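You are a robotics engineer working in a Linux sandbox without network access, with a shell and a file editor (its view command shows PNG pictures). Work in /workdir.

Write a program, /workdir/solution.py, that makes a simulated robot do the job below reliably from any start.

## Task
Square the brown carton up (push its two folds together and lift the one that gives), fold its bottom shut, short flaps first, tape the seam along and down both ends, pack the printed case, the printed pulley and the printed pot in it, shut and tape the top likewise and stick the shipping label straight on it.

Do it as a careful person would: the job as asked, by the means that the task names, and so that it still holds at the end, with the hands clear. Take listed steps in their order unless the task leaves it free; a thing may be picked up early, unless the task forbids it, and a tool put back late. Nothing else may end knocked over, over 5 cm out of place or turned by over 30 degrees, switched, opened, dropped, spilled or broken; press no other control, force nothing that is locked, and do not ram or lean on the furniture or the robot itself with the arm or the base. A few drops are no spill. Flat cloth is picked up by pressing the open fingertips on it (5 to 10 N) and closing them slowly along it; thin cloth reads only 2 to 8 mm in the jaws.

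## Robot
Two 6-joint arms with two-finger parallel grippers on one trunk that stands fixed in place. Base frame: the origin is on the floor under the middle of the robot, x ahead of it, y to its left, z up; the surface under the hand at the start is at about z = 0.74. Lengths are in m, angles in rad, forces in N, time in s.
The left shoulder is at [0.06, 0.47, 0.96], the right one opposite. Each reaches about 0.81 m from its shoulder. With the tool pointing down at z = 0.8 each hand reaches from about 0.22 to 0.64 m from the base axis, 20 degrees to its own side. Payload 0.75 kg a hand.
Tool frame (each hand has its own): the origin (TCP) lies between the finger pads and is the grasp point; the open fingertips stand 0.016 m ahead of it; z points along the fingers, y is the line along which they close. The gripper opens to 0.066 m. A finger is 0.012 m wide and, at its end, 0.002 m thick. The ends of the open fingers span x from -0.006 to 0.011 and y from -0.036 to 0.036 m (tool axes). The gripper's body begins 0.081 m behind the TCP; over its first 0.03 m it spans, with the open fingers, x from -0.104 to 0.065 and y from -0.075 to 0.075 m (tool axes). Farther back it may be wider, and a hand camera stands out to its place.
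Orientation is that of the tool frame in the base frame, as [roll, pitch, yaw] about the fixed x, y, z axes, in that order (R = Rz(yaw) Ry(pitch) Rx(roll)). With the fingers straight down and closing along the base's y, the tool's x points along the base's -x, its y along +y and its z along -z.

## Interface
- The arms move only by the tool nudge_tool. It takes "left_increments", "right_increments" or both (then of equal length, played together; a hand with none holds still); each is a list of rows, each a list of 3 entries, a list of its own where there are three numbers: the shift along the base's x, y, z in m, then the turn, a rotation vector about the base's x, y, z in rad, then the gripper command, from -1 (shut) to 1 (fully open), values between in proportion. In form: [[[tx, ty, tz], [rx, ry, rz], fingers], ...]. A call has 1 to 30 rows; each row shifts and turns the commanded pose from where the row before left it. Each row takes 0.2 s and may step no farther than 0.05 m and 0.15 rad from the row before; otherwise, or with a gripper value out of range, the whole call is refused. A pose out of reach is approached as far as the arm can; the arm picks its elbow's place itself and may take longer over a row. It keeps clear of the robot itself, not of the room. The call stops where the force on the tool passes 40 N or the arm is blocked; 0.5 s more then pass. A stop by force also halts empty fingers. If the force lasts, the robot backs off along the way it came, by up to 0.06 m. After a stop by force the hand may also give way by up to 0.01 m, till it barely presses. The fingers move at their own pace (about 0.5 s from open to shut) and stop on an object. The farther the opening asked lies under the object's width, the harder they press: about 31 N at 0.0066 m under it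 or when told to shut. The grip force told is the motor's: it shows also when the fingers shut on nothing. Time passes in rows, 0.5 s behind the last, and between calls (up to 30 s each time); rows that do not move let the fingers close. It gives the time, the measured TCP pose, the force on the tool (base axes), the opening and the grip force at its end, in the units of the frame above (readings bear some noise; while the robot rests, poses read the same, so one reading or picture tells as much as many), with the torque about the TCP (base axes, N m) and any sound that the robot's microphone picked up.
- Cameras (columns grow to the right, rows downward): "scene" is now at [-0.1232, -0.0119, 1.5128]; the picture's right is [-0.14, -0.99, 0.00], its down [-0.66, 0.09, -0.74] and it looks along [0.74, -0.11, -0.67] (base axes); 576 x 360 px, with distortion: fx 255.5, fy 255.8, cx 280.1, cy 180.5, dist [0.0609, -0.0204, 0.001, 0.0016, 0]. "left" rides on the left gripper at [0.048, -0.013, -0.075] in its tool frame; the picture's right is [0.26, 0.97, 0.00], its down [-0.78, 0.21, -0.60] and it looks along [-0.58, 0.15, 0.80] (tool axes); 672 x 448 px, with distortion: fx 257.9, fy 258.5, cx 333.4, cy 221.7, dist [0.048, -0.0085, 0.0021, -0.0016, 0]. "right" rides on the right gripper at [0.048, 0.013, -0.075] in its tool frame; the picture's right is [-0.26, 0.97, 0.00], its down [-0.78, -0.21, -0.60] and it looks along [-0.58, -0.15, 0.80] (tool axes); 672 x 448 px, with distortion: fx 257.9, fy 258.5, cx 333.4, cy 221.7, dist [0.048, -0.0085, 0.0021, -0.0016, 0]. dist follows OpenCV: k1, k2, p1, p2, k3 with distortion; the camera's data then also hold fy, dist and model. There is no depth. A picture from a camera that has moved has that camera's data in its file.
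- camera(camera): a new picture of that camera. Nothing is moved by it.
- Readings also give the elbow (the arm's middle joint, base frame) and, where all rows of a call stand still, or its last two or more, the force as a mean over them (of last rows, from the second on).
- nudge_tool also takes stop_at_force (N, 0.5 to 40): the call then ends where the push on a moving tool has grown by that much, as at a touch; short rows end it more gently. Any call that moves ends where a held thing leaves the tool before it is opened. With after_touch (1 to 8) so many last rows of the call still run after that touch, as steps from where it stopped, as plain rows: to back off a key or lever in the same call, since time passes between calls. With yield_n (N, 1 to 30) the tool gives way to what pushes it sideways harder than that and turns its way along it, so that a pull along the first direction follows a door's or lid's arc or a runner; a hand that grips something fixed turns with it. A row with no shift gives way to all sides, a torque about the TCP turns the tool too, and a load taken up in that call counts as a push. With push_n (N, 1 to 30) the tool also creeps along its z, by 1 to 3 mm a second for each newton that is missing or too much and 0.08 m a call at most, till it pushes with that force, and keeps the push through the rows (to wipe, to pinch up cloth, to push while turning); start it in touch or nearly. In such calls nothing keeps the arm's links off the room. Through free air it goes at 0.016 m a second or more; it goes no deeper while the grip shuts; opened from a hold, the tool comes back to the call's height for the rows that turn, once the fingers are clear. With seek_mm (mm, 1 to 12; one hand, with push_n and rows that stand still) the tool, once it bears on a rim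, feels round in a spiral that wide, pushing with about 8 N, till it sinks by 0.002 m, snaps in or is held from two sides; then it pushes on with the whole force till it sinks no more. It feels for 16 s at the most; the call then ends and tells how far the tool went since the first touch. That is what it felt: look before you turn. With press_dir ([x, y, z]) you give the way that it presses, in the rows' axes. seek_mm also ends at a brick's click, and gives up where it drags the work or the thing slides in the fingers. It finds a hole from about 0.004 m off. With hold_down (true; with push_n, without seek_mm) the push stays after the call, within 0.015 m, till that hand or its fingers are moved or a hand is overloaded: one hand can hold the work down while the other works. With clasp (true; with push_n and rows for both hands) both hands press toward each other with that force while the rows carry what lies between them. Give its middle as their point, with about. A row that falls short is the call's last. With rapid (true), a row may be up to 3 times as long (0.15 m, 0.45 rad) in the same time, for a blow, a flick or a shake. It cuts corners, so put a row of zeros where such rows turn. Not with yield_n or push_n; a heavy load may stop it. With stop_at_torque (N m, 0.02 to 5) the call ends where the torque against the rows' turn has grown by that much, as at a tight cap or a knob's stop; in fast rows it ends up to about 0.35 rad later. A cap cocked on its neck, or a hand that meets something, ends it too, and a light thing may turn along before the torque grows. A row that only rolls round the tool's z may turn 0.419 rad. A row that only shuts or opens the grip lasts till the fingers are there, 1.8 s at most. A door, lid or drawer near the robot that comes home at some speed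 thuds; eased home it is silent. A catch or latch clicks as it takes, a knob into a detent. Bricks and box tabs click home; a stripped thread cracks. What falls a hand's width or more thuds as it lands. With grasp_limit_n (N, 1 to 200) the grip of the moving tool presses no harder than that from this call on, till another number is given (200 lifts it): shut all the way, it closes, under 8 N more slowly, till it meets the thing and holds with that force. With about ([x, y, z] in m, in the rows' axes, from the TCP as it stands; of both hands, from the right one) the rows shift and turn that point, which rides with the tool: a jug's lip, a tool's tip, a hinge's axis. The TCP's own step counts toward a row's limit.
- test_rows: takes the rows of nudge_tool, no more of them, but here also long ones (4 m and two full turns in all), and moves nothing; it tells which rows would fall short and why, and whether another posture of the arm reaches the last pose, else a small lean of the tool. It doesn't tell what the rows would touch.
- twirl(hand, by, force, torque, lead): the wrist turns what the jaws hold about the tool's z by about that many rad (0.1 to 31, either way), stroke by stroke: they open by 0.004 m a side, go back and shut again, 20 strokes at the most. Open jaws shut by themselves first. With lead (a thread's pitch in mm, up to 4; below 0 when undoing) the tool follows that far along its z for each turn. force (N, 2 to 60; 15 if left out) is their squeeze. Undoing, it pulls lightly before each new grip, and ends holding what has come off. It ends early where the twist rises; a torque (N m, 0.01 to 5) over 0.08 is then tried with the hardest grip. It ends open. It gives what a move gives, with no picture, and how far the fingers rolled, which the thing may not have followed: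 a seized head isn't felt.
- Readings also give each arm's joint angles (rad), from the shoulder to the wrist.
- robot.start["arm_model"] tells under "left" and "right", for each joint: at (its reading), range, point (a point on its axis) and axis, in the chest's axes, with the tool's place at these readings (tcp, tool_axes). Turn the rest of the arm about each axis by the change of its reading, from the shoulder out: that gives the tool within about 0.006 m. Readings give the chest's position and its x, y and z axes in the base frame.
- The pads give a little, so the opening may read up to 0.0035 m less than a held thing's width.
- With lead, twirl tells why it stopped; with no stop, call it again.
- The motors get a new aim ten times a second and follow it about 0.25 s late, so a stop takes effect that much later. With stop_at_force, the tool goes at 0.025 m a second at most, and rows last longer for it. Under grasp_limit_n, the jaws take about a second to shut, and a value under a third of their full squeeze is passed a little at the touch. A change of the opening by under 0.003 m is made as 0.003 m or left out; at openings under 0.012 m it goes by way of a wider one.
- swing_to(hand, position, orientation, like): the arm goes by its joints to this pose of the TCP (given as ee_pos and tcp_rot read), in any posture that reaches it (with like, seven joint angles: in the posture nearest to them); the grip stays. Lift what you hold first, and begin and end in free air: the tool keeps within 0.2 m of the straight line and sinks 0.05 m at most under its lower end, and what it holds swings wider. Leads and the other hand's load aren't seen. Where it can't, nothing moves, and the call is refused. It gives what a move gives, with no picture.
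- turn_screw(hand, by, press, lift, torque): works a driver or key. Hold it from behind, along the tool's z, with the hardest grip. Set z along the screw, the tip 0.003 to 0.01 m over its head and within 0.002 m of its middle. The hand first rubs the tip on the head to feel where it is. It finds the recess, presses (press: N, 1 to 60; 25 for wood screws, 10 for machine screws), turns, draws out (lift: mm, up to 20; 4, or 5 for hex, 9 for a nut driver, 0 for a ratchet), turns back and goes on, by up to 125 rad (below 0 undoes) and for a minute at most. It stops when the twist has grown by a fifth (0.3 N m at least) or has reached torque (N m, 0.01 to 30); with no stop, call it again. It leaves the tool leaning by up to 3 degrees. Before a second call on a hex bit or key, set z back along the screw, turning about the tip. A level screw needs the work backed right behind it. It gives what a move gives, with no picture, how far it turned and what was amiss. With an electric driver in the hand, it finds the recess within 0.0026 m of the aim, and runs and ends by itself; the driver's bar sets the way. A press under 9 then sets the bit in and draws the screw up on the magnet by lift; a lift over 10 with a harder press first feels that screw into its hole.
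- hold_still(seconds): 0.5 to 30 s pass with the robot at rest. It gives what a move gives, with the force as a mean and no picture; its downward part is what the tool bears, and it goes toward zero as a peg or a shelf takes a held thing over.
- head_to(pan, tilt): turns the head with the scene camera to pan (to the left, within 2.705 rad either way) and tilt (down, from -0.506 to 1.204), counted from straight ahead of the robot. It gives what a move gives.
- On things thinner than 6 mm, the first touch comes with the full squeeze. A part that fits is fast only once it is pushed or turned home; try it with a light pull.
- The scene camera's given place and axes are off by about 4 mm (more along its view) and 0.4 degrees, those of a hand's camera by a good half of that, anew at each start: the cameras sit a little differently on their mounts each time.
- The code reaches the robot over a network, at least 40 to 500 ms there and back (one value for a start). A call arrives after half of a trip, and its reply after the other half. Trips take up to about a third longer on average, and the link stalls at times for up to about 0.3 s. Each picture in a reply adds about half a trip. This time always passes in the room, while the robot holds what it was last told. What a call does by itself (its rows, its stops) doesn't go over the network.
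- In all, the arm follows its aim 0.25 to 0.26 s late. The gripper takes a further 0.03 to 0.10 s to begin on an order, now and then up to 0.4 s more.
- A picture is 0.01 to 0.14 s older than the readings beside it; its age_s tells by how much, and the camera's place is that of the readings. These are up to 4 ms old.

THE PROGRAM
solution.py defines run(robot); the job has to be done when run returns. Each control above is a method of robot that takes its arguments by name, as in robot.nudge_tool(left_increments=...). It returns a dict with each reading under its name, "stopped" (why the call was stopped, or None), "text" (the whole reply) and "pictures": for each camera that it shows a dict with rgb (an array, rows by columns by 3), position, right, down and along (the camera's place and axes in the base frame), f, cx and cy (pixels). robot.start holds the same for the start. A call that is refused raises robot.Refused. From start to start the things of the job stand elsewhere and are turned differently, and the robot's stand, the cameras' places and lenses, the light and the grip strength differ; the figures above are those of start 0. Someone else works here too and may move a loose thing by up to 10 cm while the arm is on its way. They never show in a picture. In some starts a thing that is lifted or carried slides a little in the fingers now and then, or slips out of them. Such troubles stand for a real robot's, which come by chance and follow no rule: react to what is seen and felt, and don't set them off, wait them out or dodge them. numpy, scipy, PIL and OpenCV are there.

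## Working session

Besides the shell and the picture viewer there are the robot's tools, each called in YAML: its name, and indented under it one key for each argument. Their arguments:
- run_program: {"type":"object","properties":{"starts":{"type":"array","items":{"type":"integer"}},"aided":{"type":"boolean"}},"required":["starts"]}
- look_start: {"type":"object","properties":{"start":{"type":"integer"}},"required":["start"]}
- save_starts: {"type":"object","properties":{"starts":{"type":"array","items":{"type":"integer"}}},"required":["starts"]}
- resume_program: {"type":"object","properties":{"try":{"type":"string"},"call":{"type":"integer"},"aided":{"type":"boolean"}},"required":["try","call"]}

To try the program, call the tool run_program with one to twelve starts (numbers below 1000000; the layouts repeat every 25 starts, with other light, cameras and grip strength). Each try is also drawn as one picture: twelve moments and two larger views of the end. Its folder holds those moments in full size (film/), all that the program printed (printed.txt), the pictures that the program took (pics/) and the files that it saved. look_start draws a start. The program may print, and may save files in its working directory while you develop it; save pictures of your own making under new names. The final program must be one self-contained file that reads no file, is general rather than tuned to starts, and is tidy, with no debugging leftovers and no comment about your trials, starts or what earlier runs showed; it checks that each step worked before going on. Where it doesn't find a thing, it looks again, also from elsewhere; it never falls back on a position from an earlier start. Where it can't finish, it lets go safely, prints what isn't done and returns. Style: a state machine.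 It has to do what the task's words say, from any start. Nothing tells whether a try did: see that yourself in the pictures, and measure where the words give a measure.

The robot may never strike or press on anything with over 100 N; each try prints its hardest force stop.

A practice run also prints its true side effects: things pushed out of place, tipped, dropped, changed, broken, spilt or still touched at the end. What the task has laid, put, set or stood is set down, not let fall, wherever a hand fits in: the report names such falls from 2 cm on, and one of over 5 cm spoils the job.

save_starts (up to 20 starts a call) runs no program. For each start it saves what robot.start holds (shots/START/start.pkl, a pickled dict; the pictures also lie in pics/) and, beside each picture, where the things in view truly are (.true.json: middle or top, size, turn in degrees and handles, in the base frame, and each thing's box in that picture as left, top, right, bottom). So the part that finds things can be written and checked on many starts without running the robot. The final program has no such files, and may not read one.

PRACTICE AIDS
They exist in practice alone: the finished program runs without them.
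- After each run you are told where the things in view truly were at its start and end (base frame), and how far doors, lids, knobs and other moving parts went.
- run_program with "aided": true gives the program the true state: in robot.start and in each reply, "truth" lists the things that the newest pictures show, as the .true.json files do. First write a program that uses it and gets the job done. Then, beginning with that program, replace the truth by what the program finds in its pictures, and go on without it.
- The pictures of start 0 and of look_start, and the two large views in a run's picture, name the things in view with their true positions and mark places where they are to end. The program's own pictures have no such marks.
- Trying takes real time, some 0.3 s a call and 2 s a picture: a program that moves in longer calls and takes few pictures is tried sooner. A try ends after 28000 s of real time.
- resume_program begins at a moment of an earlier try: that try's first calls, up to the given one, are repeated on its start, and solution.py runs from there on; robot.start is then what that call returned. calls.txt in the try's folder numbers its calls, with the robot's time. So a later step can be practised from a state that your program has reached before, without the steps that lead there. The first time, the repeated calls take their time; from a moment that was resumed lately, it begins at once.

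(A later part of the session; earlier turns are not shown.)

```bash
cd /workdir; cat src/g_paths.py
```

```text
# ---------------------------------------------------------------- paths of the hands

def side(hand):
    return 1 if hand == "left" else -1


def from_shoulder(hand, point):
    return unit((point - vec(0.06, 0.47 * side(hand), 0)) * LEVEL)


def looking(place, target, roll):
    """Tool pose that puts the hand's camera at a place, with a point in the free part of its picture."""
    R = axes(target - place, -heading(roll)) @ about_y(rad(16))
    return place - R @ vec(0.048, 0, -0.075), R


def surveying(hand, place, target, roll):
    mirror = vec(1, side(hand), 1)
    return looking(mirror * place, mirror * (*target, TABLE), roll * side(hand))


def drag_paths(stops, height=0.0):
    """Shut fingertips on the flat or the sealed carton, as it goes through these places."""
    paths = {}
    for h in HANDS:
        points = [(c.lid - 0.003 * Z if c.up else c.foot + 0.012 * Z) - 0.09 * side(h) * c.u + height * Z
                  for c in stops]
        paths[h] = [tip_at(p, tilted(from_shoulder(h, p), np.clip(250 * (norm(
            (p - vec(0.06, 0.47 * side(h), 0)) * LEVEL) - 0.47), 12, 45))) for p in points]
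    return paths


def opened(carton, slide, shear=90):
    """The lying carton at a stage of its opening. It slides to the right, which makes room on its left."""
    along = [slide * np.interp(s, (20, 80), (0, 1)) + 0.075 * np.cos(rad(s)) for s in (carton.shear, shear)]
    return carton.but(place=carton.centre + (along[1] - along[0]) * carton.u, shear=shear)


def fold_poses(carton, slide, shear, gap=0.0, lift=0.0):
    """Open fingers at the two folds of the opening carton, so far off them and over them.

    The flat carton gives only if it is pushed at the height of its creases. Later the right fingers'
    sides bear on their fold from above, so that they can go on alone once the walls stand upright.
    """
    u, a = carton.u, rad(shear)
    left_fold = opened(carton, slide, shear).foot - (0.11 + 0.075 * np.cos(a)) * u
    right_fold = left_fold + (0.22 + 0.15 * np.cos(a) + 0.002 * np.sin(a)) * u + (0.0027 + 0.153 * np.sin(a)) * Z
    lean = np.interp(shear, (45, 85), (20, 44))
    depth = np.interp(shear, (25, 45, 85), (0, 0.008, 0.014))
    return {"left": tip_at(left_fold - gap * u + (lift + 0.01 * np.sin(rad(lean))) * Z,
                           tilted(u, lean), vec(-0.001, 0, 0.016)),
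            "right": tip_at(right_fold + gap * u + lift * Z, tilted(-u, np.interp(shear, (20, 45, 85), (24, 5, -12))),
                            vec(-0.001 - 0.21 * depth, 0, 0.016 - depth))}


def stand_frames(tube, goal):
    """Middle and axes of the carton while it is lifted and turned bottom up."""
    frames = []
    for angle, height in ((0, 0.0785), (16, 0.135), (35, 0.18), (60, 0.18), (92, 0.16), (92, 0.12)):
        f = np.clip((angle - 16) / 74, 0, 1)
        frames.append((tube.foot + (goal.foot - tube.foot) * f + height * Z,
                       about_z(wrap(goal.yaw - tube.yaw) * f) @ turn(tube.u, -rad(angle)) @ tube.R))
    return frames


def stand_path(tube, goal):
    """The left hand takes the upper bottom flap of the lying carton, and stands the carton up by it."""
    a = rad(50)
    held = axes(vec(np.sin(a), np.cos(a), 0), vec(np.cos(a), -np.sin(a), 0))
    grasp = vec(0.075 * np.cos(rad(tube.shear)), -0.098, 0.075 * np.sin(rad(tube.shear)) + 0.002)
    path = [tip_at(middle + R @ grasp, R @ held, vec(0.004, 0, 0.008)) for middle, R in stand_frames(tube, goal)]
    path[0] = tip_at(tube.centre + tube.R @ grasp, path[1][1], vec(0.004, 0, 0.008))
    back = -0.075 * tube.R @ held[:, 2]
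    return [shifted(path[0], back + 0.08 * Z), shifted(path[0], back + 0.012 * Z)] + path


def short_flap_paths(carton):
    """The inner fingertip of each open hand bends a short flap in, until the hand straddles flap and wall.

    If the carton is askew, the hands work nearer to its sharp corners, which squares it.
    """
    hinge, paths = carton.centre + Carton.SHORT_HINGE * Z, {h: [] for h in HANDS}
    corner = np.clip(0.09 * carton.rise @ carton.u, -0.018, 0.018) * carton.rise
    for h, (inward, height) in itertools.product(HANDS, (
            (-0.035, 0.1), (-0.025, 0.062), (0, 0.06), (0.026, 0.048), (0.04, 0.025), (0.042, 0), (0.035, -0.03))):
        out, late = -side(h) * carton.u, np.interp(inward, (-0.025, 0.026), (0, 1))
        lean = -0.21 * out + 0.1 * carton.n if h == "left" else -0.21 * late * out + (0.45 - 0.21 * late) * carton.n
        R = axes(lean - Z, carton.n)
        inner = vec(0.004, -0.034 * np.sign(R[:, 1] @ out), 0.016)
        aside = -side(h) * np.interp(height, (-0.03, 0.025), (0.3, 1)) * corner
        paths[h].append(tip_at(hinge + (0.11 - inward) * out + aside + height * Z, R, inner))
    return paths


def squared(carton):
    """The standing carton as folding its short flaps leaves it."""
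    return carton.but(yaw=carton.yaw + 0.4 * carton.up * rad(90 - carton.shear), shear=90)


def over_lid(carton, way, lean, *places):
    """Poses with the fingertips at places along the lid, across it and over it.

    The tool leans toward a direction that is counted from the carton's length.
    """
    R = tilted(heading(carton.yaw + rad(way)), lean)
    return [tip_at(carton.lid + np.array(place) @ np.array([carton.u, carton.n, Z]), R) for place in places]


def long_flap_paths(carton):
    """The right hand backs the carton up while the left folds the far flap; then the right folds the near
    one, and the left takes over both with open fingers."""
    return [("right", over_lid(carton, 90, 38, (-0.02, -0.12, 0.11), (-0.02, -0.12, 0.026), (-0.02, -0.083, 0.026))),
            ("left", over_lid(carton, -18, 40, (-0.04, 0.125, 0.12), (-0.04, 0.125, 0.056), (-0.04, 0.048, 0.054),
                              (-0.04, 0.02, 0.042), (-0.04, 0.012, 0.026), (-0.04, 0.024, 0))),
            ("right", over_lid(carton, 90, 38, (-0.02, -0.115, 0.026), (0, -0.115, 0.06), (0, -0.058, 0.058),
                               (0, -0.032, 0.044), (0, -0.023, 0.026), (0, -0.03, 0),
                               (0, -0.03, 0.04), (0, -0.12, 0.1))),
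            ("left", over_lid(carton, -18, 40, (-0.04, 0.038, 0.076))
             + over_lid(carton, 0, 35, (-0.09, 0.004, 0.076), (-0.09, 0.002, 0)))]


class Hold:
    """How the tape gun sits in the right hand: its nose sinks as it is lifted."""
    GRASP = vec(-0.061, -0.016, -0.003)
    PIVOT = 52                                      # degrees; the more, the longer the handle lies between the pads
    WEIGHT, GIVE = 4.5, 0.13                        # N, and rad for each N m about the roll's axis

    def __init__(self, pivot=PIVOT, roller=None):
        self.pivot = pivot
        self.R = about_y(-rad(pivot)) * (1, -1, -1)
        self.middle = self.R @ (0.025 * X - self.GRASP)
        self.roller = self.R @ (ROLLER - self.GRASP) if roller is None else roller

    def pose(self, carton, place, lean, steer=0.0, force=np.zeros(3)):
        """The roller at a place on the carton's track, the handle leaning ahead.

        The pads give, so the hand turns farther than the gun when the roller presses.
        """
        G = about_z(-steer) @ axes(-carton.n, -Z * np.cos(rad(lean)) + carton.u * np.sin(rad(lean)))
        p, R = tip_at(carton.lid + carton.track @ place, G @ self.R.T, self.roller)
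        torque = np.cross(R @ self.roller, force) + np.cross(R @ self.middle, self.WEIGHT * Z)
        return p, turn(carton.n, self.GIVE * torque @ carton.n) @ R


def gun_path(gun, roll=0, pivot=Hold.PIVOT):
    """From over the lying gun down to its handle, and up again while its nose stays on the table.

    The wrist is near one end of its roll; `roll` tells which, if that is settled.
    """
    middle, yaw = gun
    grasp = middle + about_z(yaw) @ Hold.GRASP
    askew = wrap(yaw - bearing(from_shoulder("right", grasp)))
    roll = np.copysign(1, roll or askew)
    way = heading(yaw - askew + roll * max(roll * askew, rad(11)))
    R = axes(-Z, way)
    path = [(grasp + height * Z, R) for height in (0.13, 0.045, 0)]
    for angle in (pivot / 3, pivot * 2 / 3, *np.linspace(pivot, 70, 4)):
        a = rad(angle)
        path.append((grasp + (0.21 * np.sin(a) - 0.019) * Z,
                     turn(np.cross(Z, way), rad(max(0, angle - pivot))) @ R))
    return path + [shifted(path[-1], 0.04 * Z)]


def lowering_path(gun, roll, pivot):
    """The gun comes down nearly level, so that it would not tumble if it slipped. Then the open hand leaves."""
    grasp, R = gun_path(gun, roll)[2]
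    return [(grasp + height * Z, turn(np.cross(Z, R[:, 0]), -rad(lean)) @ R) for height, lean in (
        (0.135, pivot - 30), (0.09, pivot - 30), (0.05, 18), (0.02, 13), (0, 10), (0.13, 10))]


def hoisting_path(grasp, yaw):
    """Down to the handle of the fallen gun, and up till that hangs from the pads."""
    return [(grasp + ahead * heading(yaw) + height * Z, axes(-Z, -heading(yaw)))
            for ahead, height in ((0, 0.13), (0, 0.045), (0, 0), (0.02, 0.1), (0.1, 0.28))]


def righting_path(gun, on_edge):
    """The hanging gun is laid over its nose onto its other side; if it stood on edge, aslant, so that it topples."""
    home, R = gun_path(gun)[2]
    way = R[:, 0]
    nose = home + 0.22 * way + 0.025 * on_edge * Z
    return [(nose + 0.265 * (np.sin(rad(hang)) * Z - np.cos(rad(hang)) * way) + height * Z,
             turn(way, rad(45) * on_edge * (hang < 30)) @ turn(np.cross(Z, way), -rad(lean)) @ R)
            for hang, height, lean in ((80, 0.01, 35), (70, -0.02, 38), (55, -0.02, 35), (40, -0.02, 28),
                                       (22, -0.015, 20), (0, 0.008, 10), (0, 0.13, 10))]


def swung(first, last, way):
    """From one pose to another by a turn round the vertical, to the left (1) or to the right (-1).

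    It tilts and rises first, and travels late.
    """
    angle = way * (way * (bearing(last[1][:, 1]) - bearing(first[1][:, 1])) % (2 * np.pi))
    return [(first[0] + (last[0] - first[0]) * (f * f, f * f, min(1, 1.5 * f)),
             about_z(angle * f) @ between(first, (last[0], about_z(-angle) @ last[1]), f ** 0.5)[1])
            for f in np.linspace(0, 1, 16)]


def clasping(middle, A, lean, gap=0.0):
    """Open fingertips of both hands on the long walls of the carton, whose axes are A.

    The tips hold only while they stand nearly square on the card.
    """
    poses = {}
    for h, roll in zip(HANDS, (163, 25)):
        out, line = side(h) * Y, about_y(rad(roll)) @ X
        z = np.cross(out, line) * np.sin(rad(lean)) - out * np.cos(rad(lean))
        poses[h] = tip_at(middle + A @ ((Carton.WIDTH / 2 + Carton.BOARD + gap) * out - 0.02 * Z),
                          A @ axes(z, np.cross(line, z)))
    return poses


def turning_frames(start, goal):
    """Middle and axes of the carton, and the hands' lean, while it is turned over in the air."""
    high = vec(0.385, -0.01, 0.98)
    stages = ([(start.centre + height * Z, start.yaw, 0, -12) for height in (0, 0.06)]
              + [(high, rad(-15), 45 * k, 4 * k - 8) for k in range(5)]
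              + [(goal.centre + height * Z, goal.yaw, 180, 12) for height in (0.08, 0.015, -0.002)])
    return [(middle, about_z(yaw) @ about_y(-rad(angle)), lean) for middle, yaw, angle, lean in stages]


def turning_paths(start, goal):
    frames = turning_frames(start, goal)
    (a, A, first), (b, B, last) = frames[0], frames[-1]
    poses = ([clasping(a + 0.1 * Z, A, first - 20, 0.025), clasping(a, A, first, 0.015)]
             + [clasping(*frame) for frame in frames]
             + [clasping(b + 0.005 * Z, B, last, 0.015), clasping(b + 0.13 * Z, B, last + 25, 0.03)])
    return {h: [pose[h] for pose in poses] for h in HANDS}


def holding(name, foot, way, lean, sign):
    """The left hand on a part whose foot is at a point. The pot is taken by its wall, to this side of it."""
    return tip_at(foot + GRASP_HEIGHT[name] * Z, tilted(way, lean), vec(0.004, 0.023 * sign * (name == "pot"), 0.006))


def picking_path(name, foot, way, lean, sign):
    return [holding(name, foot + height * Z - back * way, way, lean, sign)
            for height, back in ((0.19, 0.03), (0.09, 0.02), (0.04, 0.005), (0, 0))]


def hooking_path(name, foot, yaw):
    """The shut left fingers reach behind a part and draw it in; the case by one end, so that it turns."""
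    out = from_shoulder("left", foot)
    along = heading(yaw) if name == "case" else np.cross(Z, out)
    along *= np.sign(along @ (0.3 * np.cross(Z, out) - out))
    across = unit(out - (out @ along) * along)
    end = 0.027 * (name == "case") * along
    return [tip_at(foot + (0.6 + 9 * behind) * end + behind * across + height * Z, tilted(out, 42))
            for behind, height in ((-0.05, 0.17), (-0.04, 0.09), (0.05, 0.055), (0.048, 0.012), (-0.015, 0.012),
                                   (0.0, 0.07), (-0.05, 0.17))]


OPENING = {"case": 1, "pulley": 1, "pot": -0.05}
GRASP_HEIGHT = {"case": 0.021, "pulley": 0.018, "pot": 0.028}
GRASPED = {"case": (0.045, 0.056), "pulley": (0.044, 0.055), "pot": (0.002, 0.012)}
# Places along and across the carton, near its middle, where the short flaps do not sweep.
SLOTS = {"case": (0, 0.033), "pulley": (-0.028, -0.035), "pot": (0.028, -0.035)}


def packing_path(carton, name, sign, lean=28):
    """The gripper is too broad to go in upright: it leans, and sets the part down by the wall it points at."""
    along, across = SLOTS[name] * vec(1, sign)
    path = []
    for f, height, roll in ((0.2, 0.21, 16), (0.6, 0.17, 10), (1, 0.11, 0), (1, 0.015, 0)):
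        p, R = holding(name, carton.foot + f * (along * carton.u + across * carton.n) + height * Z,
                       np.sign(across) * carton.n, lean, sign)
        path.append((p, turn(carton.n, -rad(roll)) @ R))
    return path


def wrist_room(carton):
    """Below 0 where the forearm lies so nearly along the carton that the wrist's motor is too broad for it."""
    return (deg(carton.yaw - bearing(from_shoulder("left", carton.centre - 0.064 * carton.n))) - 25) / 7


def towing_paths(stops):
    """The left hand pinches a flap of the standing carton, as that goes through these places.

    It takes the near short flap; if that is bent in, the long one on its side.
    """
    return {"left": [tip_at(c.centre + 0.077 * c.n + 0.104 * Z, tilted(c.u, 20)) if c.upper_flaps[0] else
                     tip_at(c.centre - 0.112 * c.u + 0.1 * Z, tilted(c.up * c.rise, 10 if c.up > 0 else 24))
                     for c in stops]}


def beside_path(carton):
    """The left hand makes way for the tape gun, and holds the lid down next to the seam."""
    return (over_lid(carton, 0, 35, (-0.095, 0.002, 0.03), (-0.115, 0.05, 0.07), (-0.09, 0.12, 0.07))
            + over_lid(carton, -50, 50, (-0.01, 0.09, 0.04), (-0.01, 0.055, 0.025), (-0.01, 0.055, 0)))


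def pinching(label, grasp, pitch, ahead=0.0, back=0.0, height=0.0):
    """The right hand on the near end of a label that lies at (middle, bearing); or so far from there.

    grasp tells how many degrees askew the hand points, and to which side its camera stands.
    """
    (middle, yaw), (askew, roll) = label, grasp
    way, a = heading(yaw), rad(pitch)
    R = axes(way * np.cos(a) - Z * np.sin(a), roll * np.cross(Z, way))
    R = turn(way * np.sin(a) + Z * np.cos(a), rad(askew)) @ R
    return tip_at(middle + (0.017 - LABEL_SIZE[0] / 2 + ahead) * way - back * R[:, 2] + height * Z, R)


LABEL_PLACE = vec(-0.008, -0.03, 0)       # on the right half of the lid, along the seam


def label_place(carton):
    return carton.lid + about_z(carton.yaw) @ LABEL_PLACE, carton.yaw


def peeling_path(label, grasp, pitch):
    return [pinching(label, grasp, pitch, *stage) for stage in (
        (0, 0.05, 0.12), (0, 0.05), (-0.003,), (-0.03, 0, 0.02), (-0.05, 0, 0.07), (-0.05, 0, 0.17))]


def laying_path(place, grasp):
    """The hanging end lands first, and stays where it is while the hand sinks. Then the fingers draw out."""
    path = [pinching(place, grasp, *stage) for stage in (
        (20, 0.012, 0, 0.13), (-3, 0, 0, 0.11), (18, 0.014, 0, 0.065), (18, 0.014, 0, 0.05), (22, 0.005, 0, 0.03),
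        (27, 0.001, 0, 0.014), (27, 0, 0.035, 0.008))]
    return path + [shifted(path[-1], 0.09 * heading(place[1] - np.pi / 2) + 0.06 * Z)]


def smoothing_path(carton):
    """The left fingertips come down on the label's far end, and stroke it down to and fro."""
    return over_lid(carton, -60, 50, *(LABEL_PLACE + np.array([
        (0, 0.14, 0.1), (0.03, 0, 0.04), (0.03, 0, 0), (0.03, 0.014, 0), (-0.036, 0.014, 0), (-0.036, -0.014, 0),
        (0.036, -0.014, 0), (0.036, -0.014, 0.03), (0, 0.14, 0.1)])))


def dabbing_path(carton):
    """The left fingertips come down on the label and lift off again, in two rows of spots."""
    spots = itertools.product((0.034, 0.012, -0.012, -0.034), (0.012, -0.012), (0.025, 0, 0.025))
    return over_lid(carton, -60, 50, *(LABEL_PLACE + np.array([(0, 0.14, 0.1), *spots, (0, 0.14, 0.1)])))


END = Carton.LENGTH / 2 + Carton.BOARD
# The roller's way: its place on the track, and the lean of the gun.
TAPE_WAY = (((-0.15, 0, 0.035), 6), ((-0.15, 0, -0.045), -2), ((-0.125, 0, 0.02), -2), ((0.035, 0, 0.012), 8),
            ((0.08, 0, 0.012), 47), ((0.13, 0, 0.012), 47), ((0.15, 0, -0.045), 56), ((0.15, 0, 0.05), 28))


# ---------------------------------------------------------------- plans
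# A plan gives the points of the room that a piece of work takes up, and its (hand, path) pairs.

def shape(*cartons):
    return np.vstack([carton.edges(0.04)[0] for carton in cartons])


def opening(carton, slide):
    shears = [carton.shear] + [s for s in (20, 45, 65, 85, 110, 135) if s > carton.shear]
    stages = [(carton.shear, 0.025, 0.09), (carton.shear, 0.025)] + [(s,) for s in shears]
    poses = [fold_poses(carton, slide, *stage) for stage in stages]
    tube = opened(carton, slide)
    return (shape(*(opened(carton, slide, shear) for shear in shears)),
            [("left", [pose["left"] for pose in poses[:-2]]), ("right", [pose["right"] for pose in poses]),
             ("left", stand_path(tube, tube)[:4])])


def closing(carton, _):
    square = squared(carton)
    pushed = square.but(place=square.centre - 0.012 * square.u, yaw=square.yaw - 0.05)      # folding may leave it so
    roller = square.lid + corners((-0.14, -0.17, 0.16), (-0.035, 0.035), [-0.068]) @ square.track.T
    moves = [("right", [Hold().pose(c, *stage) for stage in TAPE_WAY]) for c in (pushed, square)]
    moves += [("left", beside_path(square)), *short_flap_paths(carton).items(), *long_flap_paths(square)]
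    return np.vstack([shape(carton, square), roller]), moves + (clasp(square, _)[1] if carton.up < 0 else [])


def clasp(carton, _):
    paths = turning_paths(carton, carton)
    return shape(carton), [(h, paths[h][:4] if carton.up < 0 else paths[h][-5:]) for h in HANDS]


def packing(carton, sign):
    return shape(carton), [("left", packing_path(carton, name, sign)) for name in SLOTS]


def labelling(carton, grasp):
    return shape(carton), [("right", laying_path(label_place(carton), grasp)), ("left", smoothing_path(carton))]
```

```bash
cd /workdir; sed -n 900,990p src/h_job.py; cat src/b_arm.py | sed -n 1,420p
```

```text
            self.back_off("left")
            return "lay_label"
        if self.carries and body.width("left") > 0.6 * GRASPED[self.carries][0]:
            self.back_off("left")
            return "put_part"
        if self.hold:
            self.rightings = 5
        self.hold = self.carries = None
        body.arms["right"].load = 0.0, TIP
        body.grip(**{h: max(body.arms[h].grip, min(1, body.width(h) / 0.033 - 0.5)) for h in HANDS})
        for h in HANDS:
            self.back_off(h)
        return "take_stock"

    def take_stock(self):
        """Looks at how things stand, and tells the step to go on from."""
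        now, scene = self.carton, self.body.picture("scene")
        self.note_things(scene)
        if self.rightings and not find_gun(scene) and find_fallen_gun(scene):
            return "right_gun"
        if not now.up:
            guesses = [now.but(shear=shear) for shear in (2, 12, 25, 45, 65, 85)]
        elif self.taped > (now.up > 0):
            guesses = [now]
        elif self.creased:
            guesses = [now.folded(90, angle) for angle in (0, 25, 50, 75, 90)]
        else:
            guesses = [now.folded(angle, 0) for angle in ((10, 35, 60, 90) if now.upper_flaps[0] else (0,))]
        carton = self.see_carton(*guesses, *filter(None, [self.bound_for]), shears=(-6, 0, 6))
        if not carton.up:
            return "stand_up" if carton.shear > 68 else "place_flat"
        if self.taped > (carton.up > 0):
            return "smooth_label" if self.labelled else "place_shut" if carton.up > 0 else "turn_over"
        return {0: "place_open", 90: "check_tape"}.get(carton.upper_flaps[1], "fold_long")

    def let_go(self, hand):
        """Lowers what a hand holds till it bears on something, and opens the fingers."""
        body = self.body
        if (self.hold and hand == "right") or (self.carries in SLOTS and hand == "left"):
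                body.touch(hand, step=0.005, most=0.4)
        body.grip(**{hand: 1})

    def give_up(self):
        """Sets down what the hands hold, gets them clear, and tells what is left to do."""
        steps = [self.put_gun] * bool(self.hold) + [
            functools.partial(step, hand) for step in (self.let_go, self.back_off) for hand in HANDS]
        for step in steps:
                step()
        left = (["square the carton up"] * (not (self.carton and self.carton.up))
                + ["shut and tape the bottom"] * (self.taped < 1) + ["pack the " + name for name in self.unpacked]
                + ["shut and tape the top"] * (self.taped < 2) + ["stick the label on"])
        print("Not done: " + ", ".join(left) + ".")

    def note(self, *what):
        pass


def run(robot):
    """Each state is a method of the job, and gives the name of the next one."""
    job, state, visits = Job(robot), "survey", collections.Counter()
    while state:
        visits[state] += 1
        if visits[state] > 16:
            return job.give_up()
        try:
            state = getattr(job, state)()
        except Exception as trouble:
            print("%s: %s" % (state, trouble))
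            state = "recover" if job.carton else "survey"


# ---------------------------------------------------------------- arms

class Arm:
    """Kinematics of one arm, and the allowance that its soft, sticky joints need.

    Joint angles are counted about +z, +y, +y, +z, +y, +z of the upright arm.
    """
    JOINTS = [0, 1, 3, 4, 5, 6]
    FRICTION = vec(0.0033, 0.017, 0.008, 0.0038, 0.0055, 0.004)     # rad that a joint trails
    SAG = vec(0, 0.045, 0.015, 0.05, 0.02, 0)                       # rad for each metre of lever
    GIVE = vec(0.008, 0.004, 0.0045, 0.024, 0.014, 0.06)            # rad for each N m

    def __init__(self, name, model, chest):
        self.name = name
        mirror = np.sign(model["axis"][0][2])
        self.signs = vec(mirror, 1, 1, mirror, 1, mirror)
        self.limits = np.sort(np.array(model["range"])[self.JOINTS] * self.signs[:, None])
        points = np.array(model["point"])[self.JOINTS] + chest
        self.shoulder = points[1]
        upper = points[2] - points[1]
        self.upper = norm(upper)
        self.crook = np.arctan2(norm(upper[:2]), upper[2]) - model["at"][1]
        self.fore = norm(points[4] - points[2])
        self.hand = norm(np.array(model["tcp"]) + chest - points[4])
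        self.goal = self.q = self.sent = None       # wanted joints, reached joints, commanded pose
        self.way = np.zeros(6)                      # last direction of each joint
        self.trim = np.zeros(6)
        self.offset = np.zeros(6)                   # true joints less read joints
        self.mount = np.zeros(6)                    # shift and turn of the hand's camera
        self.load = 0.0, TIP                        # weight carried, and its place in the tool's axes
        self.push, self.point = np.zeros(3), TIP    # force to bring to bear, and where
        self.grip = 1.0
        self.astray = False                         # whether a stop has left the commanded pose in doubt

    def chain(self, q):
        """Tool pose, and the 6 x 6 Jacobian about the TCP."""
        base = about_z(q[0])
        elbow = self.shoulder + base @ about_y(q[1] + self.crook)[:, 2] * self.upper
        fore = base @ about_y(q[1] + q[2])
        wrist = elbow + fore[:, 2] * self.fore
        rolled = fore @ about_z(q[3])
        R = rolled @ about_y(q[4]) @ about_z(q[5])
        p = wrist + R[:, 2] * self.hand
        lines = np.array([Z, base[:, 1], base[:, 1], fore[:, 2], rolled[:, 1], R[:, 2]])
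        points = np.array([self.shoulder, self.shoulder, elbow, wrist, wrist, wrist])
        return (p, R), np.vstack([np.cross(lines, p - points).T, lines.T])

    def pose(self, q=None):
        return self.chain(self.goal if q is None else q)[0]

    def solve(self, pose, bend):
        """Joints for a pose, or an array of them, with the wrist bent to this side; or as near as they get."""
        p, R = pose
        x, y, z = np.moveaxis(p - R[..., 2] * self.hand - self.shoulder, -1, 0)
        cos = (x * x + y * y + z * z - self.upper ** 2 - self.fore ** 2) / (2 * self.upper * self.fore)
        cos = np.clip(cos, -1, 0.96)
        elbow, pan = np.arccos(cos), np.arctan2(y, x)
        lift = np.arctan2(np.hypot(x, y), z) - np.arctan2(self.fore * np.sin(elbow), self.upper + self.fore * cos)
        c0, s0, c, s = (f(a)[..., None] for a in (pan, lift + elbow) for f in (np.cos, np.sin))
        ahead, aside = c0 * R[..., 0, :] + s0 * R[..., 1, :], c0 * R[..., 1, :] - s0 * R[..., 0, :]
        under, along = c * ahead - s * R[..., 2, :], s * ahead + c * R[..., 2, :]
        return np.stack([pan, lift - self.crook, elbow + self.crook,
                         np.arctan2(bend * aside[..., 2], bend * under[..., 2]),
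                         bend * np.arccos(np.clip(along[..., 2], -1, 1)),
                         np.arctan2(bend * along[..., 1], -bend * along[..., 0])], -1)

    def resting(self, bend=1):
        """Joints that hold the hand high up and out of the head's view."""
        q = self.solve((vec(0.33, 0.45 * np.sign(self.shoulder[1]), 1.16), tilted(X, 25)), 1)
        return q if bend > 0 else q + (0, 0.3, 0.6, 0, -1.85, 0)

    def follow(self, poses):
        """Joints along a dense path that begins where the arm is, and their margin."""
        poses = tuple(map(np.array, zip(*poses)))
        path = np.unwrap(np.vstack([self.goal, self.solve(poses, np.sign(self.goal[4]))]), axis=0)[1:]
        return path, self.margin(path, poses)

    def margin(self, path, poses):
        """Least distance of joints from their limits and from a straight wrist (rad), and from full stretch (dm)."""
        p, R = poses
        spare = self.upper + self.fore - 0.007 - norm(p - R[..., 2] * self.hand - self.shoulder, axis=-1)
        return np.minimum(np.minimum(path - self.limits[:, 0], self.limits[:, 1] - path).min(-1),
                          np.minimum(10 * spare, np.abs(path[..., 4]) - 0.1)).min(0)

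    def margins(self, poses, shifts=np.zeros((1, 3))):
        """The margins along a path for the two bends of the wrist, for each shift of the path."""
        p, R = map(np.array, zip(*densify(poses, 0.05, 0.2)))
        poses = p[:, None] + shifts, R[:, None]
        return np.array([self.margin(np.unwrap(self.solve(poses, bend), axis=0), poses) for bend in (1, -1)])

    def lose_track(self):
        """The robot has put the commanded pose about where the arm is."""
        self.sent, self.way, self.astray = self.pose(self.q - self.offset), np.zeros(6), True

    def camera(self, view, offset, mount):
        """Where the hand's camera was for a picture, given the errors of the joints and its mount."""
        (p0, R0), (p, R) = self.pose(view.joints), self.pose(view.joints + offset)
        return (p + R @ (R0.T @ (view.given[0] - p0) + mount[:3]),
                R @ spin(mount[3:]) @ R0.T @ view.given[1])

    def command(self, q, last):
        """The pose to command so that the arm, coming from `last`, gets to q."""
        self.way = np.clip(self.way + (q - last) / 0.003, -1, 1)
        (_, R), J = self.chain(q)
        torque = sum(np.r_[force, np.cross(R @ point, force)] @ J
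                     for force, point in ((self.load[0] * Z, self.load[1]), (self.push, self.point)))
        q = q + self.FRICTION * self.way + self.SAG * J[2] + self.GIVE * torque + self.trim
        return self.pose(np.clip(q - self.offset, self.limits[:, 0] + 0.005, self.limits[:, 1] - 0.005))


def densify(poses, step=0.03, angle=0.12):
    dense = [poses[0]]
    for a, b in zip(poses, poses[1:]):
        n = int(max(norm(b[0] - a[0]) / step, norm(rotvec(b[1] @ a[1].T)) / angle)) + 1
        dense += [between(a, b, (i + 1) / n) for i in range(n)]
    return dense


class Body:
    """Moves the two arms and keeps the newest readings."""

    def __init__(self, robot):
        self.robot = robot
        chest = np.array(robot.start["chest position"], float)
        self.arms = {h: Arm(h, robot.start["arm_model"][h], chest) for h in HANDS}
        self.heard = []
        self.gains = {}                             # colour balance of each camera
        self.head = None                            # corrected pose of the head's camera
        self.take(robot.start)
        for arm in self.arms.values():
            arm.goal, arm.sent = arm.q, arm.pose(arm.q)

    def take(self, reply):
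        self.reply = {k: v for k, v in reply.items() if k != "pictures"}
        for h, arm in self.arms.items():
            arm.q = np.array(reply[h + "_joint angles"])[Arm.JOINTS] * arm.signs + arm.offset
        for line in reply["text"].splitlines():
            if line.startswith("heard:"):
                self.heard += [word.strip() for word in line[6:].split(",")]

    def where(self, hand):
        return self.arms[hand].pose(self.arms[hand].q)

    def goal(self, hand):
        return self.arms[hand].pose()

    def lag(self, hand):
        """How far the fingertips stand off the place they were sent to."""
        (p, R), (p0, R0) = self.where(hand), self.goal(hand)
        return p + R @ TIP - p0 - R0 @ TIP

    def width(self, hand):
        return self.reply[hand + "_gripper_width"]

    def force(self, hand):
        return np.array(self.reply[hand + "_ft_force"])

    def play(self, paths, grip=None, push=None, again=2, **options):
        """Runs joint paths, one row each 0.2 s. A shorter path waits at its end.

        Meanwhile the hands' pushes change evenly to those given.
        """
        for h, value in (grip or {}).items():
            self.arms[h].grip = value
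            paths.setdefault(h, [self.arms[h].goal])
        for h in push or {}:
            paths.setdefault(h, [self.arms[h].goal] * 4)
        count = max(len(path) for path in paths.values())
        paths = {h: np.array(path)[np.minimum(np.arange(count), len(path) - 1)] for h, path in paths.items()}
        rows = {h: [] for h in paths}
        for i in range(count):
            steps = {}
            for h, path in paths.items():
                arm = self.arms[h]
                arm.push = arm.push + ((push or {}).get(h, arm.push) - arm.push) / (count - i)
                aim = arm.command(path[i], arm.goal)
                steps[h] = aim[0] - arm.sent[0], rotvec(aim[1] @ arm.sent[1].T)
                arm.goal, arm.sent = path[i], aim
            n = int(max(max(norm(d) / 0.049, norm(a) / 0.148) for d, a in steps.values())) + 1
            for h, (d, a) in steps.items():
                rows[h] += [[(d / n).tolist(), (a / n).tolist(), float(self.arms[h].grip)]] * n
        short = set()
        for i in range(0, len(rows[h]), 30):
            self.take(self.robot.nudge_tool(**{h + "_increments": r[i:i + 30] for h, r in rows.items()}, **options))
            if self.reply["stopped"]:
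                return self.resume(paths, again)
            short |= {h for h in paths if h + " hand out of reach" in self.reply["text"]}
        for h in short:
            self.arms[h].lose_track()
            if norm(self.lag(h)) > 0.04:
                raise Failed("the %s arm falls short of its path" % h)

    def resume(self, paths, again):
        """After a stop. In a stretched or loaded arm mere friction can read as a large force; it goes on slowly."""
        arms, why = self.arms, self.reply["stopped"]
        done = sum(norm(path - arms[h].q, axis=1) for h, path in paths.items()).argmin()
        rest = {h: [arm.q, *(paths[h][done:] if h in paths else [arm.goal])] for h, arm in arms.items()}
        push = {h: arm.push for h, arm in arms.items()}
        doubtful = any(h + " hand" in why and (arm.q[2] < 1.25 or arm.push.any() or arm.load[0])
                       for h, arm in arms.items())
        for arm in arms.values():
            arm.lose_track()
            arm.goal, arm.push = arm.q, np.zeros(3)
        if not (again and doubtful and "force" in why and "other arm" not in why):
            raise Failed("an arm was stopped: " + why)
        self.play({h: np.vstack([np.linspace(a, b, 4)[1:] for a, b in zip(path, path[1:])])
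                   for h, path in rest.items()}, push=push, again=again - 1)

    def move(self, left=None, right=None, step=0.03, angle=0.11, grip=None, push=None):
        """Straight lines through poses; the hands reach their nth poses together."""
        ways = {h: [w] if isinstance(w, tuple) else list(w)
                for h, w in zip(HANDS, (left, right)) if w is not None}
        last = {h: self.goal(h) for h in ways}
        dense = {h: [] for h in ways}
        for k in range(max(map(len, ways.values()), default=0)):
            aim = {h: w[min(k, len(w) - 1)] for h, w in ways.items()}
            n = int(max(max(norm(aim[h][0] - last[h][0]) / step,
                            norm(rotvec(aim[h][1] @ last[h][1].T)) / angle) for h in ways)) + 1
            for h in ways:
                dense[h] += [between(last[h], aim[h], (i + 1) / n) for i in range(n)]
            last = aim
        paths = {}
        for h in ways:
            paths[h], margin = self.arms[h].follow(dense[h])
            if margin < -0.2:
                raise Failed("the %s arm cannot follow its path" % h)
        self.play(paths, grip, push)

    def shift(self, hand, by, **options):
        self.move(**{hand: shifted(self.goal(hand), by)}, **options)

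    def grip(self, squeeze=200, **values):
        self.play({}, values, grasp_limit_n=squeeze)

    def press(self, **forces):
        self.play({}, push=forces)

    def settle(self, *hands, tolerance=0.002):
        """In free air: learns what the arms still lack, and makes it up."""
        for attempt in range(3):
            off = [h for h in hands if norm(self.lag(h)) > tolerance]
            if not off:
                return
            for h in off:
                arm = self.arms[h]
                error = arm.goal - arm.q
                wrong = np.abs(error) > 0.002
                # a joint that merely ran on at the end of a quick move tells nothing
                arm.trim = np.clip(arm.trim + 0.8 * error * wrong * ((error * arm.way > 0) | (attempt > 0)),
                                   -0.08, 0.08)
                arm.way = np.where(wrong, np.sign(error), arm.way)
            self.play({h: [self.arms[h].goal] for h in off})

    def touch(self, *hands, way=-Z, step=0.0025, most=0.025):
        """Steps on until the hands bear on something."""
        free = {h: self.lag(h) @ way for h in hands}
        for _ in range(int(most / step)):
            before = {h: self.lag(h) @ way for h in free}
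            self.move(**{h: shifted(self.goal(h), step * way) for h in free})
            now = {h: self.lag(h) @ way for h in free}
            free = {h: max(free[h], now[h]) for h in free
                    if (before[h] - now[h] < 0.6 * step or min(free[h], 0) - now[h] < 0.003)
                    and -self.force(h) @ way < 17}
            if not free:
                return
        raise Failed("nothing was felt where something should be")

    def swing(self, hand, q):
        """By the robot's own planner: the only way to bend the wrist to its other side, or to set the command."""
        arm = self.arms[hand]
        p, R = arm.pose(q - arm.offset)
        way = np.sign(q - arm.q)
        self.take(self.robot.swing_to(
            hand=hand, position=p.tolist(), orientation=Rotation.from_matrix(R).as_euler("xyz").tolist(),
            like=np.insert(q * arm.signs, 2, 0).tolist()))
        arm.goal, arm.sent, arm.way, arm.astray = q, (p, R), way, False
        if np.abs(arm.q - q).max() > 0.3:
            raise Failed("the %s arm did not reach its posture" % hand)

    def posture(self, hand, poses):
        """The joints at the first pose from which the whole path can be followed best."""
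        arm = self.arms[hand]
        margin, bend = max(zip(arm.margins(poses)[:, 0], (1, -1)),
                           key=lambda m: min(m[0], 0.2) + 0.1 * (m[1] * arm.goal[4] > 0 and m[0] > 0))
        if margin < -0.15:
            raise Failed("the %s arm cannot reach there" % hand)
        return arm.solve(poses[0], bend)

    def route(self, hand, q):
        """Joint path to q: the fingertips go straight while the wrist joints turn evenly."""
        arm = self.arms[hand]
        q0, p0, p1 = arm.goal, arm.pose()[0], arm.pose(q)[0]
        n = int(max(np.abs(q - q0)[3:].sum() / 0.2, np.abs(q - q0).max() / 0.11, norm(p1 - p0) / 0.04)) + 2
        path = []
        for f in np.arange(1, n + 1) / n:
            now = q0 + (q - q0) * f
            for _ in range(4):
                (p, _), J = arm.chain(now)
                J = J[:3, :3]
                now[:3] += J.T @ np.linalg.solve(J @ J.T + 1e-3 * np.eye(3), p0 + (p1 - p0) * f - p)
                now[2] = max(now[2], min(q0[2], q[2], 0.7))
            path.append(now)
        return path

    def go(self, grip=None, **targets):
        """Through free air to joint postures, or to the beginning of paths."""
        paths = {}
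        for h, target in targets.items():
            q = target if isinstance(target, np.ndarray) else self.posture(
                h, [target] if isinstance(target, tuple) else target)
            arm = self.arms[h]
            if q[4] * arm.goal[4] < 0:
                self.play({h: self.route(h, arm.resting(arm.goal[4]))})
                self.swing(h, arm.resting(q[4]))
            paths[h] = self.route(h, q)
        self.play(paths, grip)
        for h in targets:
            self.regain(h)

    def regain(self, hand):
        """In free air: sets the commanded pose anew, if a stop has left it in doubt."""
        astray = self.arms[hand].astray
        if astray:
            self.swing(hand, self.arms[hand].goal)
        return astray

    def rest(self, *hands):
        for h in hands or HANDS:
            self.arms[h].trim = np.zeros(6)
        self.go(**{h: self.arms[h].resting() for h in hands or HANDS})

    def picture(self, camera):
        view = View(self.robot.camera(camera=camera)["pictures"][camera], self.gains.get(camera, 1.0))
        if camera in HANDS:
            arm = self.arms[camera]
            view.joints = arm.q - arm.offset
            view.p, view.R = arm.camera(view, arm.offset, arm.mount)
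        elif self.head is not None:
            view.p, view.R = self.head
        return view
```

```bash
cd /workdir; ls runs/153_start231; head -c 600 runs/153_start231/calls.txt; echo; grep -n "grasp_limit" runs/153_start231/calls.txt | tail -5 | cut -c1-300; cat dev/off.py | head -60; cat runs/153_start231/printed.txt | head -5
```

```text
calls.txt
film
film.png
pics
printed.txt
solution.py
1 1.4 s swing_to
2 3.2 s swing_to
3 4.5 s head_to
4 7.4 s nudge_tool
5 7.5 s camera
6 7.6 s camera
7 9.9 s nudge_tool
8 9.9 s camera
9 10.0 s camera
10 13.7 s nudge_tool
11 13.7 s camera
12 13.9 s camera
13 18.7 s nudge_tool
14 18.8 s camera
15 18.9 s camera
16 21.9 s nudge_tool
17 22.0 s camera
18 22.1 s camera
19 24.4 s nudge_tool
20 24.4 s camera
21 24.5 s camera
22 28.2 s nudge_tool
23 28.2 s camera
24 28.4 s camera
25 33.2 s nudge_tool
26 33.3 s camera
27 33.4 s camera
28 36.2 s nudge_tool
29 36.3 s camera
30 59.7 s nudge_tool
31 60.9 s nudge_tool
32 61.6 s nudge_tool
33 62.4 s nudge_tool
import glob,pickle,sys,time,os
for f in sorted(glob.glob('/workdir/src/*.py')): exec(compile(open(f).read(),f,'exec'))
np.set_printoptions(precision=2,suppress=True,linewidth=200)
def mm(v): return (1e3*np.asarray(v)).round(1)
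MODEL=pickle.load(open('/workdir/shots/0/start.pkl','rb'))['arm_model']
def mkarms():
    A={h:Arm(h,MODEL[h],vec(0,0,0.96)) for h in HANDS}
    for a in A.values(): a.goal=a.q=np.zeros(6)
    return A
def loadview(f,arms=None):
    d=pickle.load(open(f,'rb')); v=View(d['pic'],d.get('gains',1.0)); v.T=d['T']; v.truth={t['name'].replace('brown carton ',''):t for t in d['truth'] or []}; v.file=f; v.reply=d['r']
    h={'l':'left','r':'right','s':'scene'}[f[-5]]
    if h!='scene':
        a=(arms or mkarms())[h]; v.joints=np.array(d['r'][h+'_joint angles'])[Arm.JOINTS]*a.signs
    if 'pose' in d: v.p,v.R=d['pose']
    return h,v
def hsv(v): return cv2.cvtColor(v.rgb,cv2.COLOR_RGB2HSV)
def true_carton(T,seen=None):
    """centre, R, shear"""
    S={k:v for k,v in T.items() if seen is None or k in seen}
    th=S['left wall']['now'] if 'left wall' in S else 180-S['back wall']['now'] if 'back wall' in S else S['right wall']['now'] if 'right wall' in S else 90
    e=vec(np.cos(rad(th)),0,np.sin(rad(th))); P=[];Q=[];D=[];E=[]; f=-0.075*e
    M={'front':(f,0.0505,-X),'back':(f+0.15*e,0.0505,X),'left':(f+0.075*e-0.11*X,0.0465,e),'right':(f+0.075*e+0.11*X,0.0465,-e)}
    for s_,(p,hv,ax) in M.items():
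        for n,sg in (('bottom',-1),('top',1)):
            t=S.get(f'{s_} {n} flap')
            if t: P.append(p+sg*hv*Y); Q.append(t['pivot']); D.append(-sg*ax); E.append(t['axis'])
    if len(P)<2: return None
    for n in ('left wall','back wall'):
        if n in S: D.append(-Y); E.append(S[n]['axis'])
    P,Q,D,E=map(np.array,(P,Q,D,E))
    R=Rotation.align_vectors(np.vstack([Q-Q.mean(0),0.05*E]),np.vstack([P-P.mean(0),0.05*D]))[0].as_matrix()
    return Q.mean(0)-R@P.mean(0),R,th
def overlay(v,c,scale=3,box=None,im=None):
    pts,_=c.edges(0.006); pts=pts[~c.hides(pts,v.p)]
    if im is None: im=cv2.resize(v.rgb,None,fx=scale,fy=scale,interpolation=cv2.INTER_CUBIC)
    for p in (v.project(pts)+0.5)*scale-0.5: cv2.circle(im,(int(round(p[0])),int(round(p[1]))),1,(0,255,255),-1)
    return im if box is None else im[box[1]*scale:box[3]*scale,box[0]*scale:box[2]*scale]
class FakeRobot:
    start=pickle.load(open('/workdir/shots/0/start.pkl','rb'))
def layout_job(k):
    L=pickle.load(open('/workdir/dev/L.pkl','rb'))[k]; T=L['T']; j=Job(FakeRobot()); c,R,th=true_carton(T)
    j.carton=Carton(c,bearing(R[:,0]),0,2); j.room.front,back=L['lim']; j.room.put("leaflet", vec(back + 0.1, 0, 0), 0, (0.2, 1.2), 1.0)
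    g=L['gun'] or (vec(0.42,-0.34,0.769),0.0)
    if 'red tape gun' in T: g=vec(*T['red tape gun']['centre']),rad(T['red tape gun']['yaw'])
    t=T['shipping label']; G=globals(); old=G['find_gun'],G['find_part'],G['find_feeder']
    G['find_gun']=lambda v:g; G['find_part']=lambda v,n,f=0.749:(vec(*T['printed '+n]['centre'][:2],f),rad(T['printed '+n]['yaw'])); G['find_feeder']=lambda v:(vec(*t['centre']),rad(t['yaw']+90),1)
    j.note_things(None); G['find_gun'],G['find_part'],G['find_feeder']=old
    for h in HANDS: j.body.arms[h].goal=j.body.arms[h].resting()
    return j
def undump(o):
    if isinstance(o,tuple) and len(o)==3 and isinstance(o[0],str) and o[0]=='obj':
        x=object.__new__(globals()[o[1]]); x.__dict__.update(undump(o[2])); return x
    if isinstance(o,dict): return {k:undump(v) for k,v in o.items()}
    if isinstance(o,(list,tuple)): return type(o)(undump(v) for v in o)
    return o
def ckjob(run,n):
    state,n,T,d=pickle.load(open(f'/workdir/runs/{run}/ck_{n}.pkl','rb')); j=undump(d); j.T=T; return j
def true_gun(G):
    c=vec(*G['centre']); d=vec(*G['handles'][0])-c
pick_part: the case is not under the hand
fold_short: a short flap has not gone down
fold_short: a short flap has not gone down
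fold_short: a short flap has not gone down
fold_short: a short flap has not gone down
```

```bash
cd /workdir; grep -n "place_open\|fold_short\|fold_long\|goal\|^ *see \|seam" runs/148_start205/log.txt | cut -c1-220 | tail -40
```

```text
4:#29 goal C[380   0]y-95s2 0.1 
9:#39 goal C[371  -4]y-103s2 0.1 
31:#66 goal C[360 -60]y-20s76 
41:== #86 t=178 place_open
42:#86 goal C[355 -63]y-22s81  T:[359 -51 867] y-25 s90 u_z0.00 v_z-1.00
43:== #86 t=178 fold_short
50:== #99 t=209 fold_long
58:#116 seam C[353 -54]y-27s88 0.366  T:[354 -56 866] y-27 s88 u_z-0.00 v_z-1.00 B98/96/91/90
141:#214 off goal[144   0  52] read[140   1  55] true[161   6  48] lean25 side-2 yaw-5 piv48 C[-3  1]y0 snap M0.21 w23.5
143:#220 top goal[-325 -127 -108] read[-329 -125 -103] true[-339 -134 -105] lean50 side61 yaw19 piv48 C[-3 -1]y0 snap M0.33 w22.9
144:#222 low goal[-325 -127 -153] read[-330 -122 -145] true[-339 -130 -146] lean51 side62 yaw18 piv48 C[-3 -1]y0 snap M0.38 w22.9
145:#224 low goal[-325 -128 -196] read[-330 -123 -188] true[-334 -106 -150] lean62 side73 yaw8 piv36 C[-3 -1]y0 snap M-0.01 w21.8
146:#226 low goal[-319 -135 -241] read[-322 -133 -238] true[-335 -105 -150] lean78 side83 yaw3 piv21 C[-3 -1]y0 snap M-0.46 w22.0
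147:#228 down goal[-316 -139 -270] read[-316 -140 -270] true[-333 -108 -152] lean89 side89 yaw1 piv11 C[-3 -1]y0 snap M-0.28 w21.8
154:#236 goal C[349 -60]y-20s88  T:[355 -56 866] y-28 s90 u_z0.00 v_z-1.00 B?/96/90/?
159:#247 goal C[348 -58]y-22s88 
160:#247 goal C[360  60]y-25s92 
173:== #276 t=494 place_open
174:#276 goal C[356  59]y-26s88 
223:== #353 t=640 place_open
224:#353 goal C[380   0]y-25s88 
227:== #366 t=665 fold_short
234:== #382 t=700 fold_long
242:#399 seam C[371   1]y-29s88 0.374  T:[373  -1 792] y151 s88 u_z-0.00 v_z1.00 B90/90/90/90 T98/96/90/90
328:#499 off goal[144   0  52] read[144  15  72] true[164  18  66] lean25 side-4 yaw-5 piv48 C[-3 -1]y-0 snap M0.26 w23.3
330:#506 top goal[-341 -173  -40] read[-343 -173  -22] true[-349 -186  -29] lean44 side56 yaw21 piv52 C[-3  0]y1 snap M0.30 w22.9
331:#508 low goal[-341 -173  -85] read[-343 -172  -65] true[-351 -181  -76] lean44 side56 yaw24 piv52 C[-3 -1]y-0 snap M0.36 w22.7
332:#510 low goal[-339 -175 -129] read[-341 -173 -108] true[-345 -152  -80] lean52 side67 yaw15 piv40 C[-3 -1]y-0 snap M0.02 w22.0
333:#512 low goal[-334 -182 -175] read[-332 -183 -158] true[-349 -148  -77] lean67 side77 yaw7 piv25 C[-3 -1]y-0 snap M-0.24 w21.8
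334:#514 down goal[-331 -188 -204] read[-327 -190 -189] true[-351 -149  -79] lean78 side83 yaw5 piv15 C[-3 -1]y-0 snap M-0.39 w22.0
341:#523 goal C[410  20]y-31s88 ((35, -1), 25) 
```

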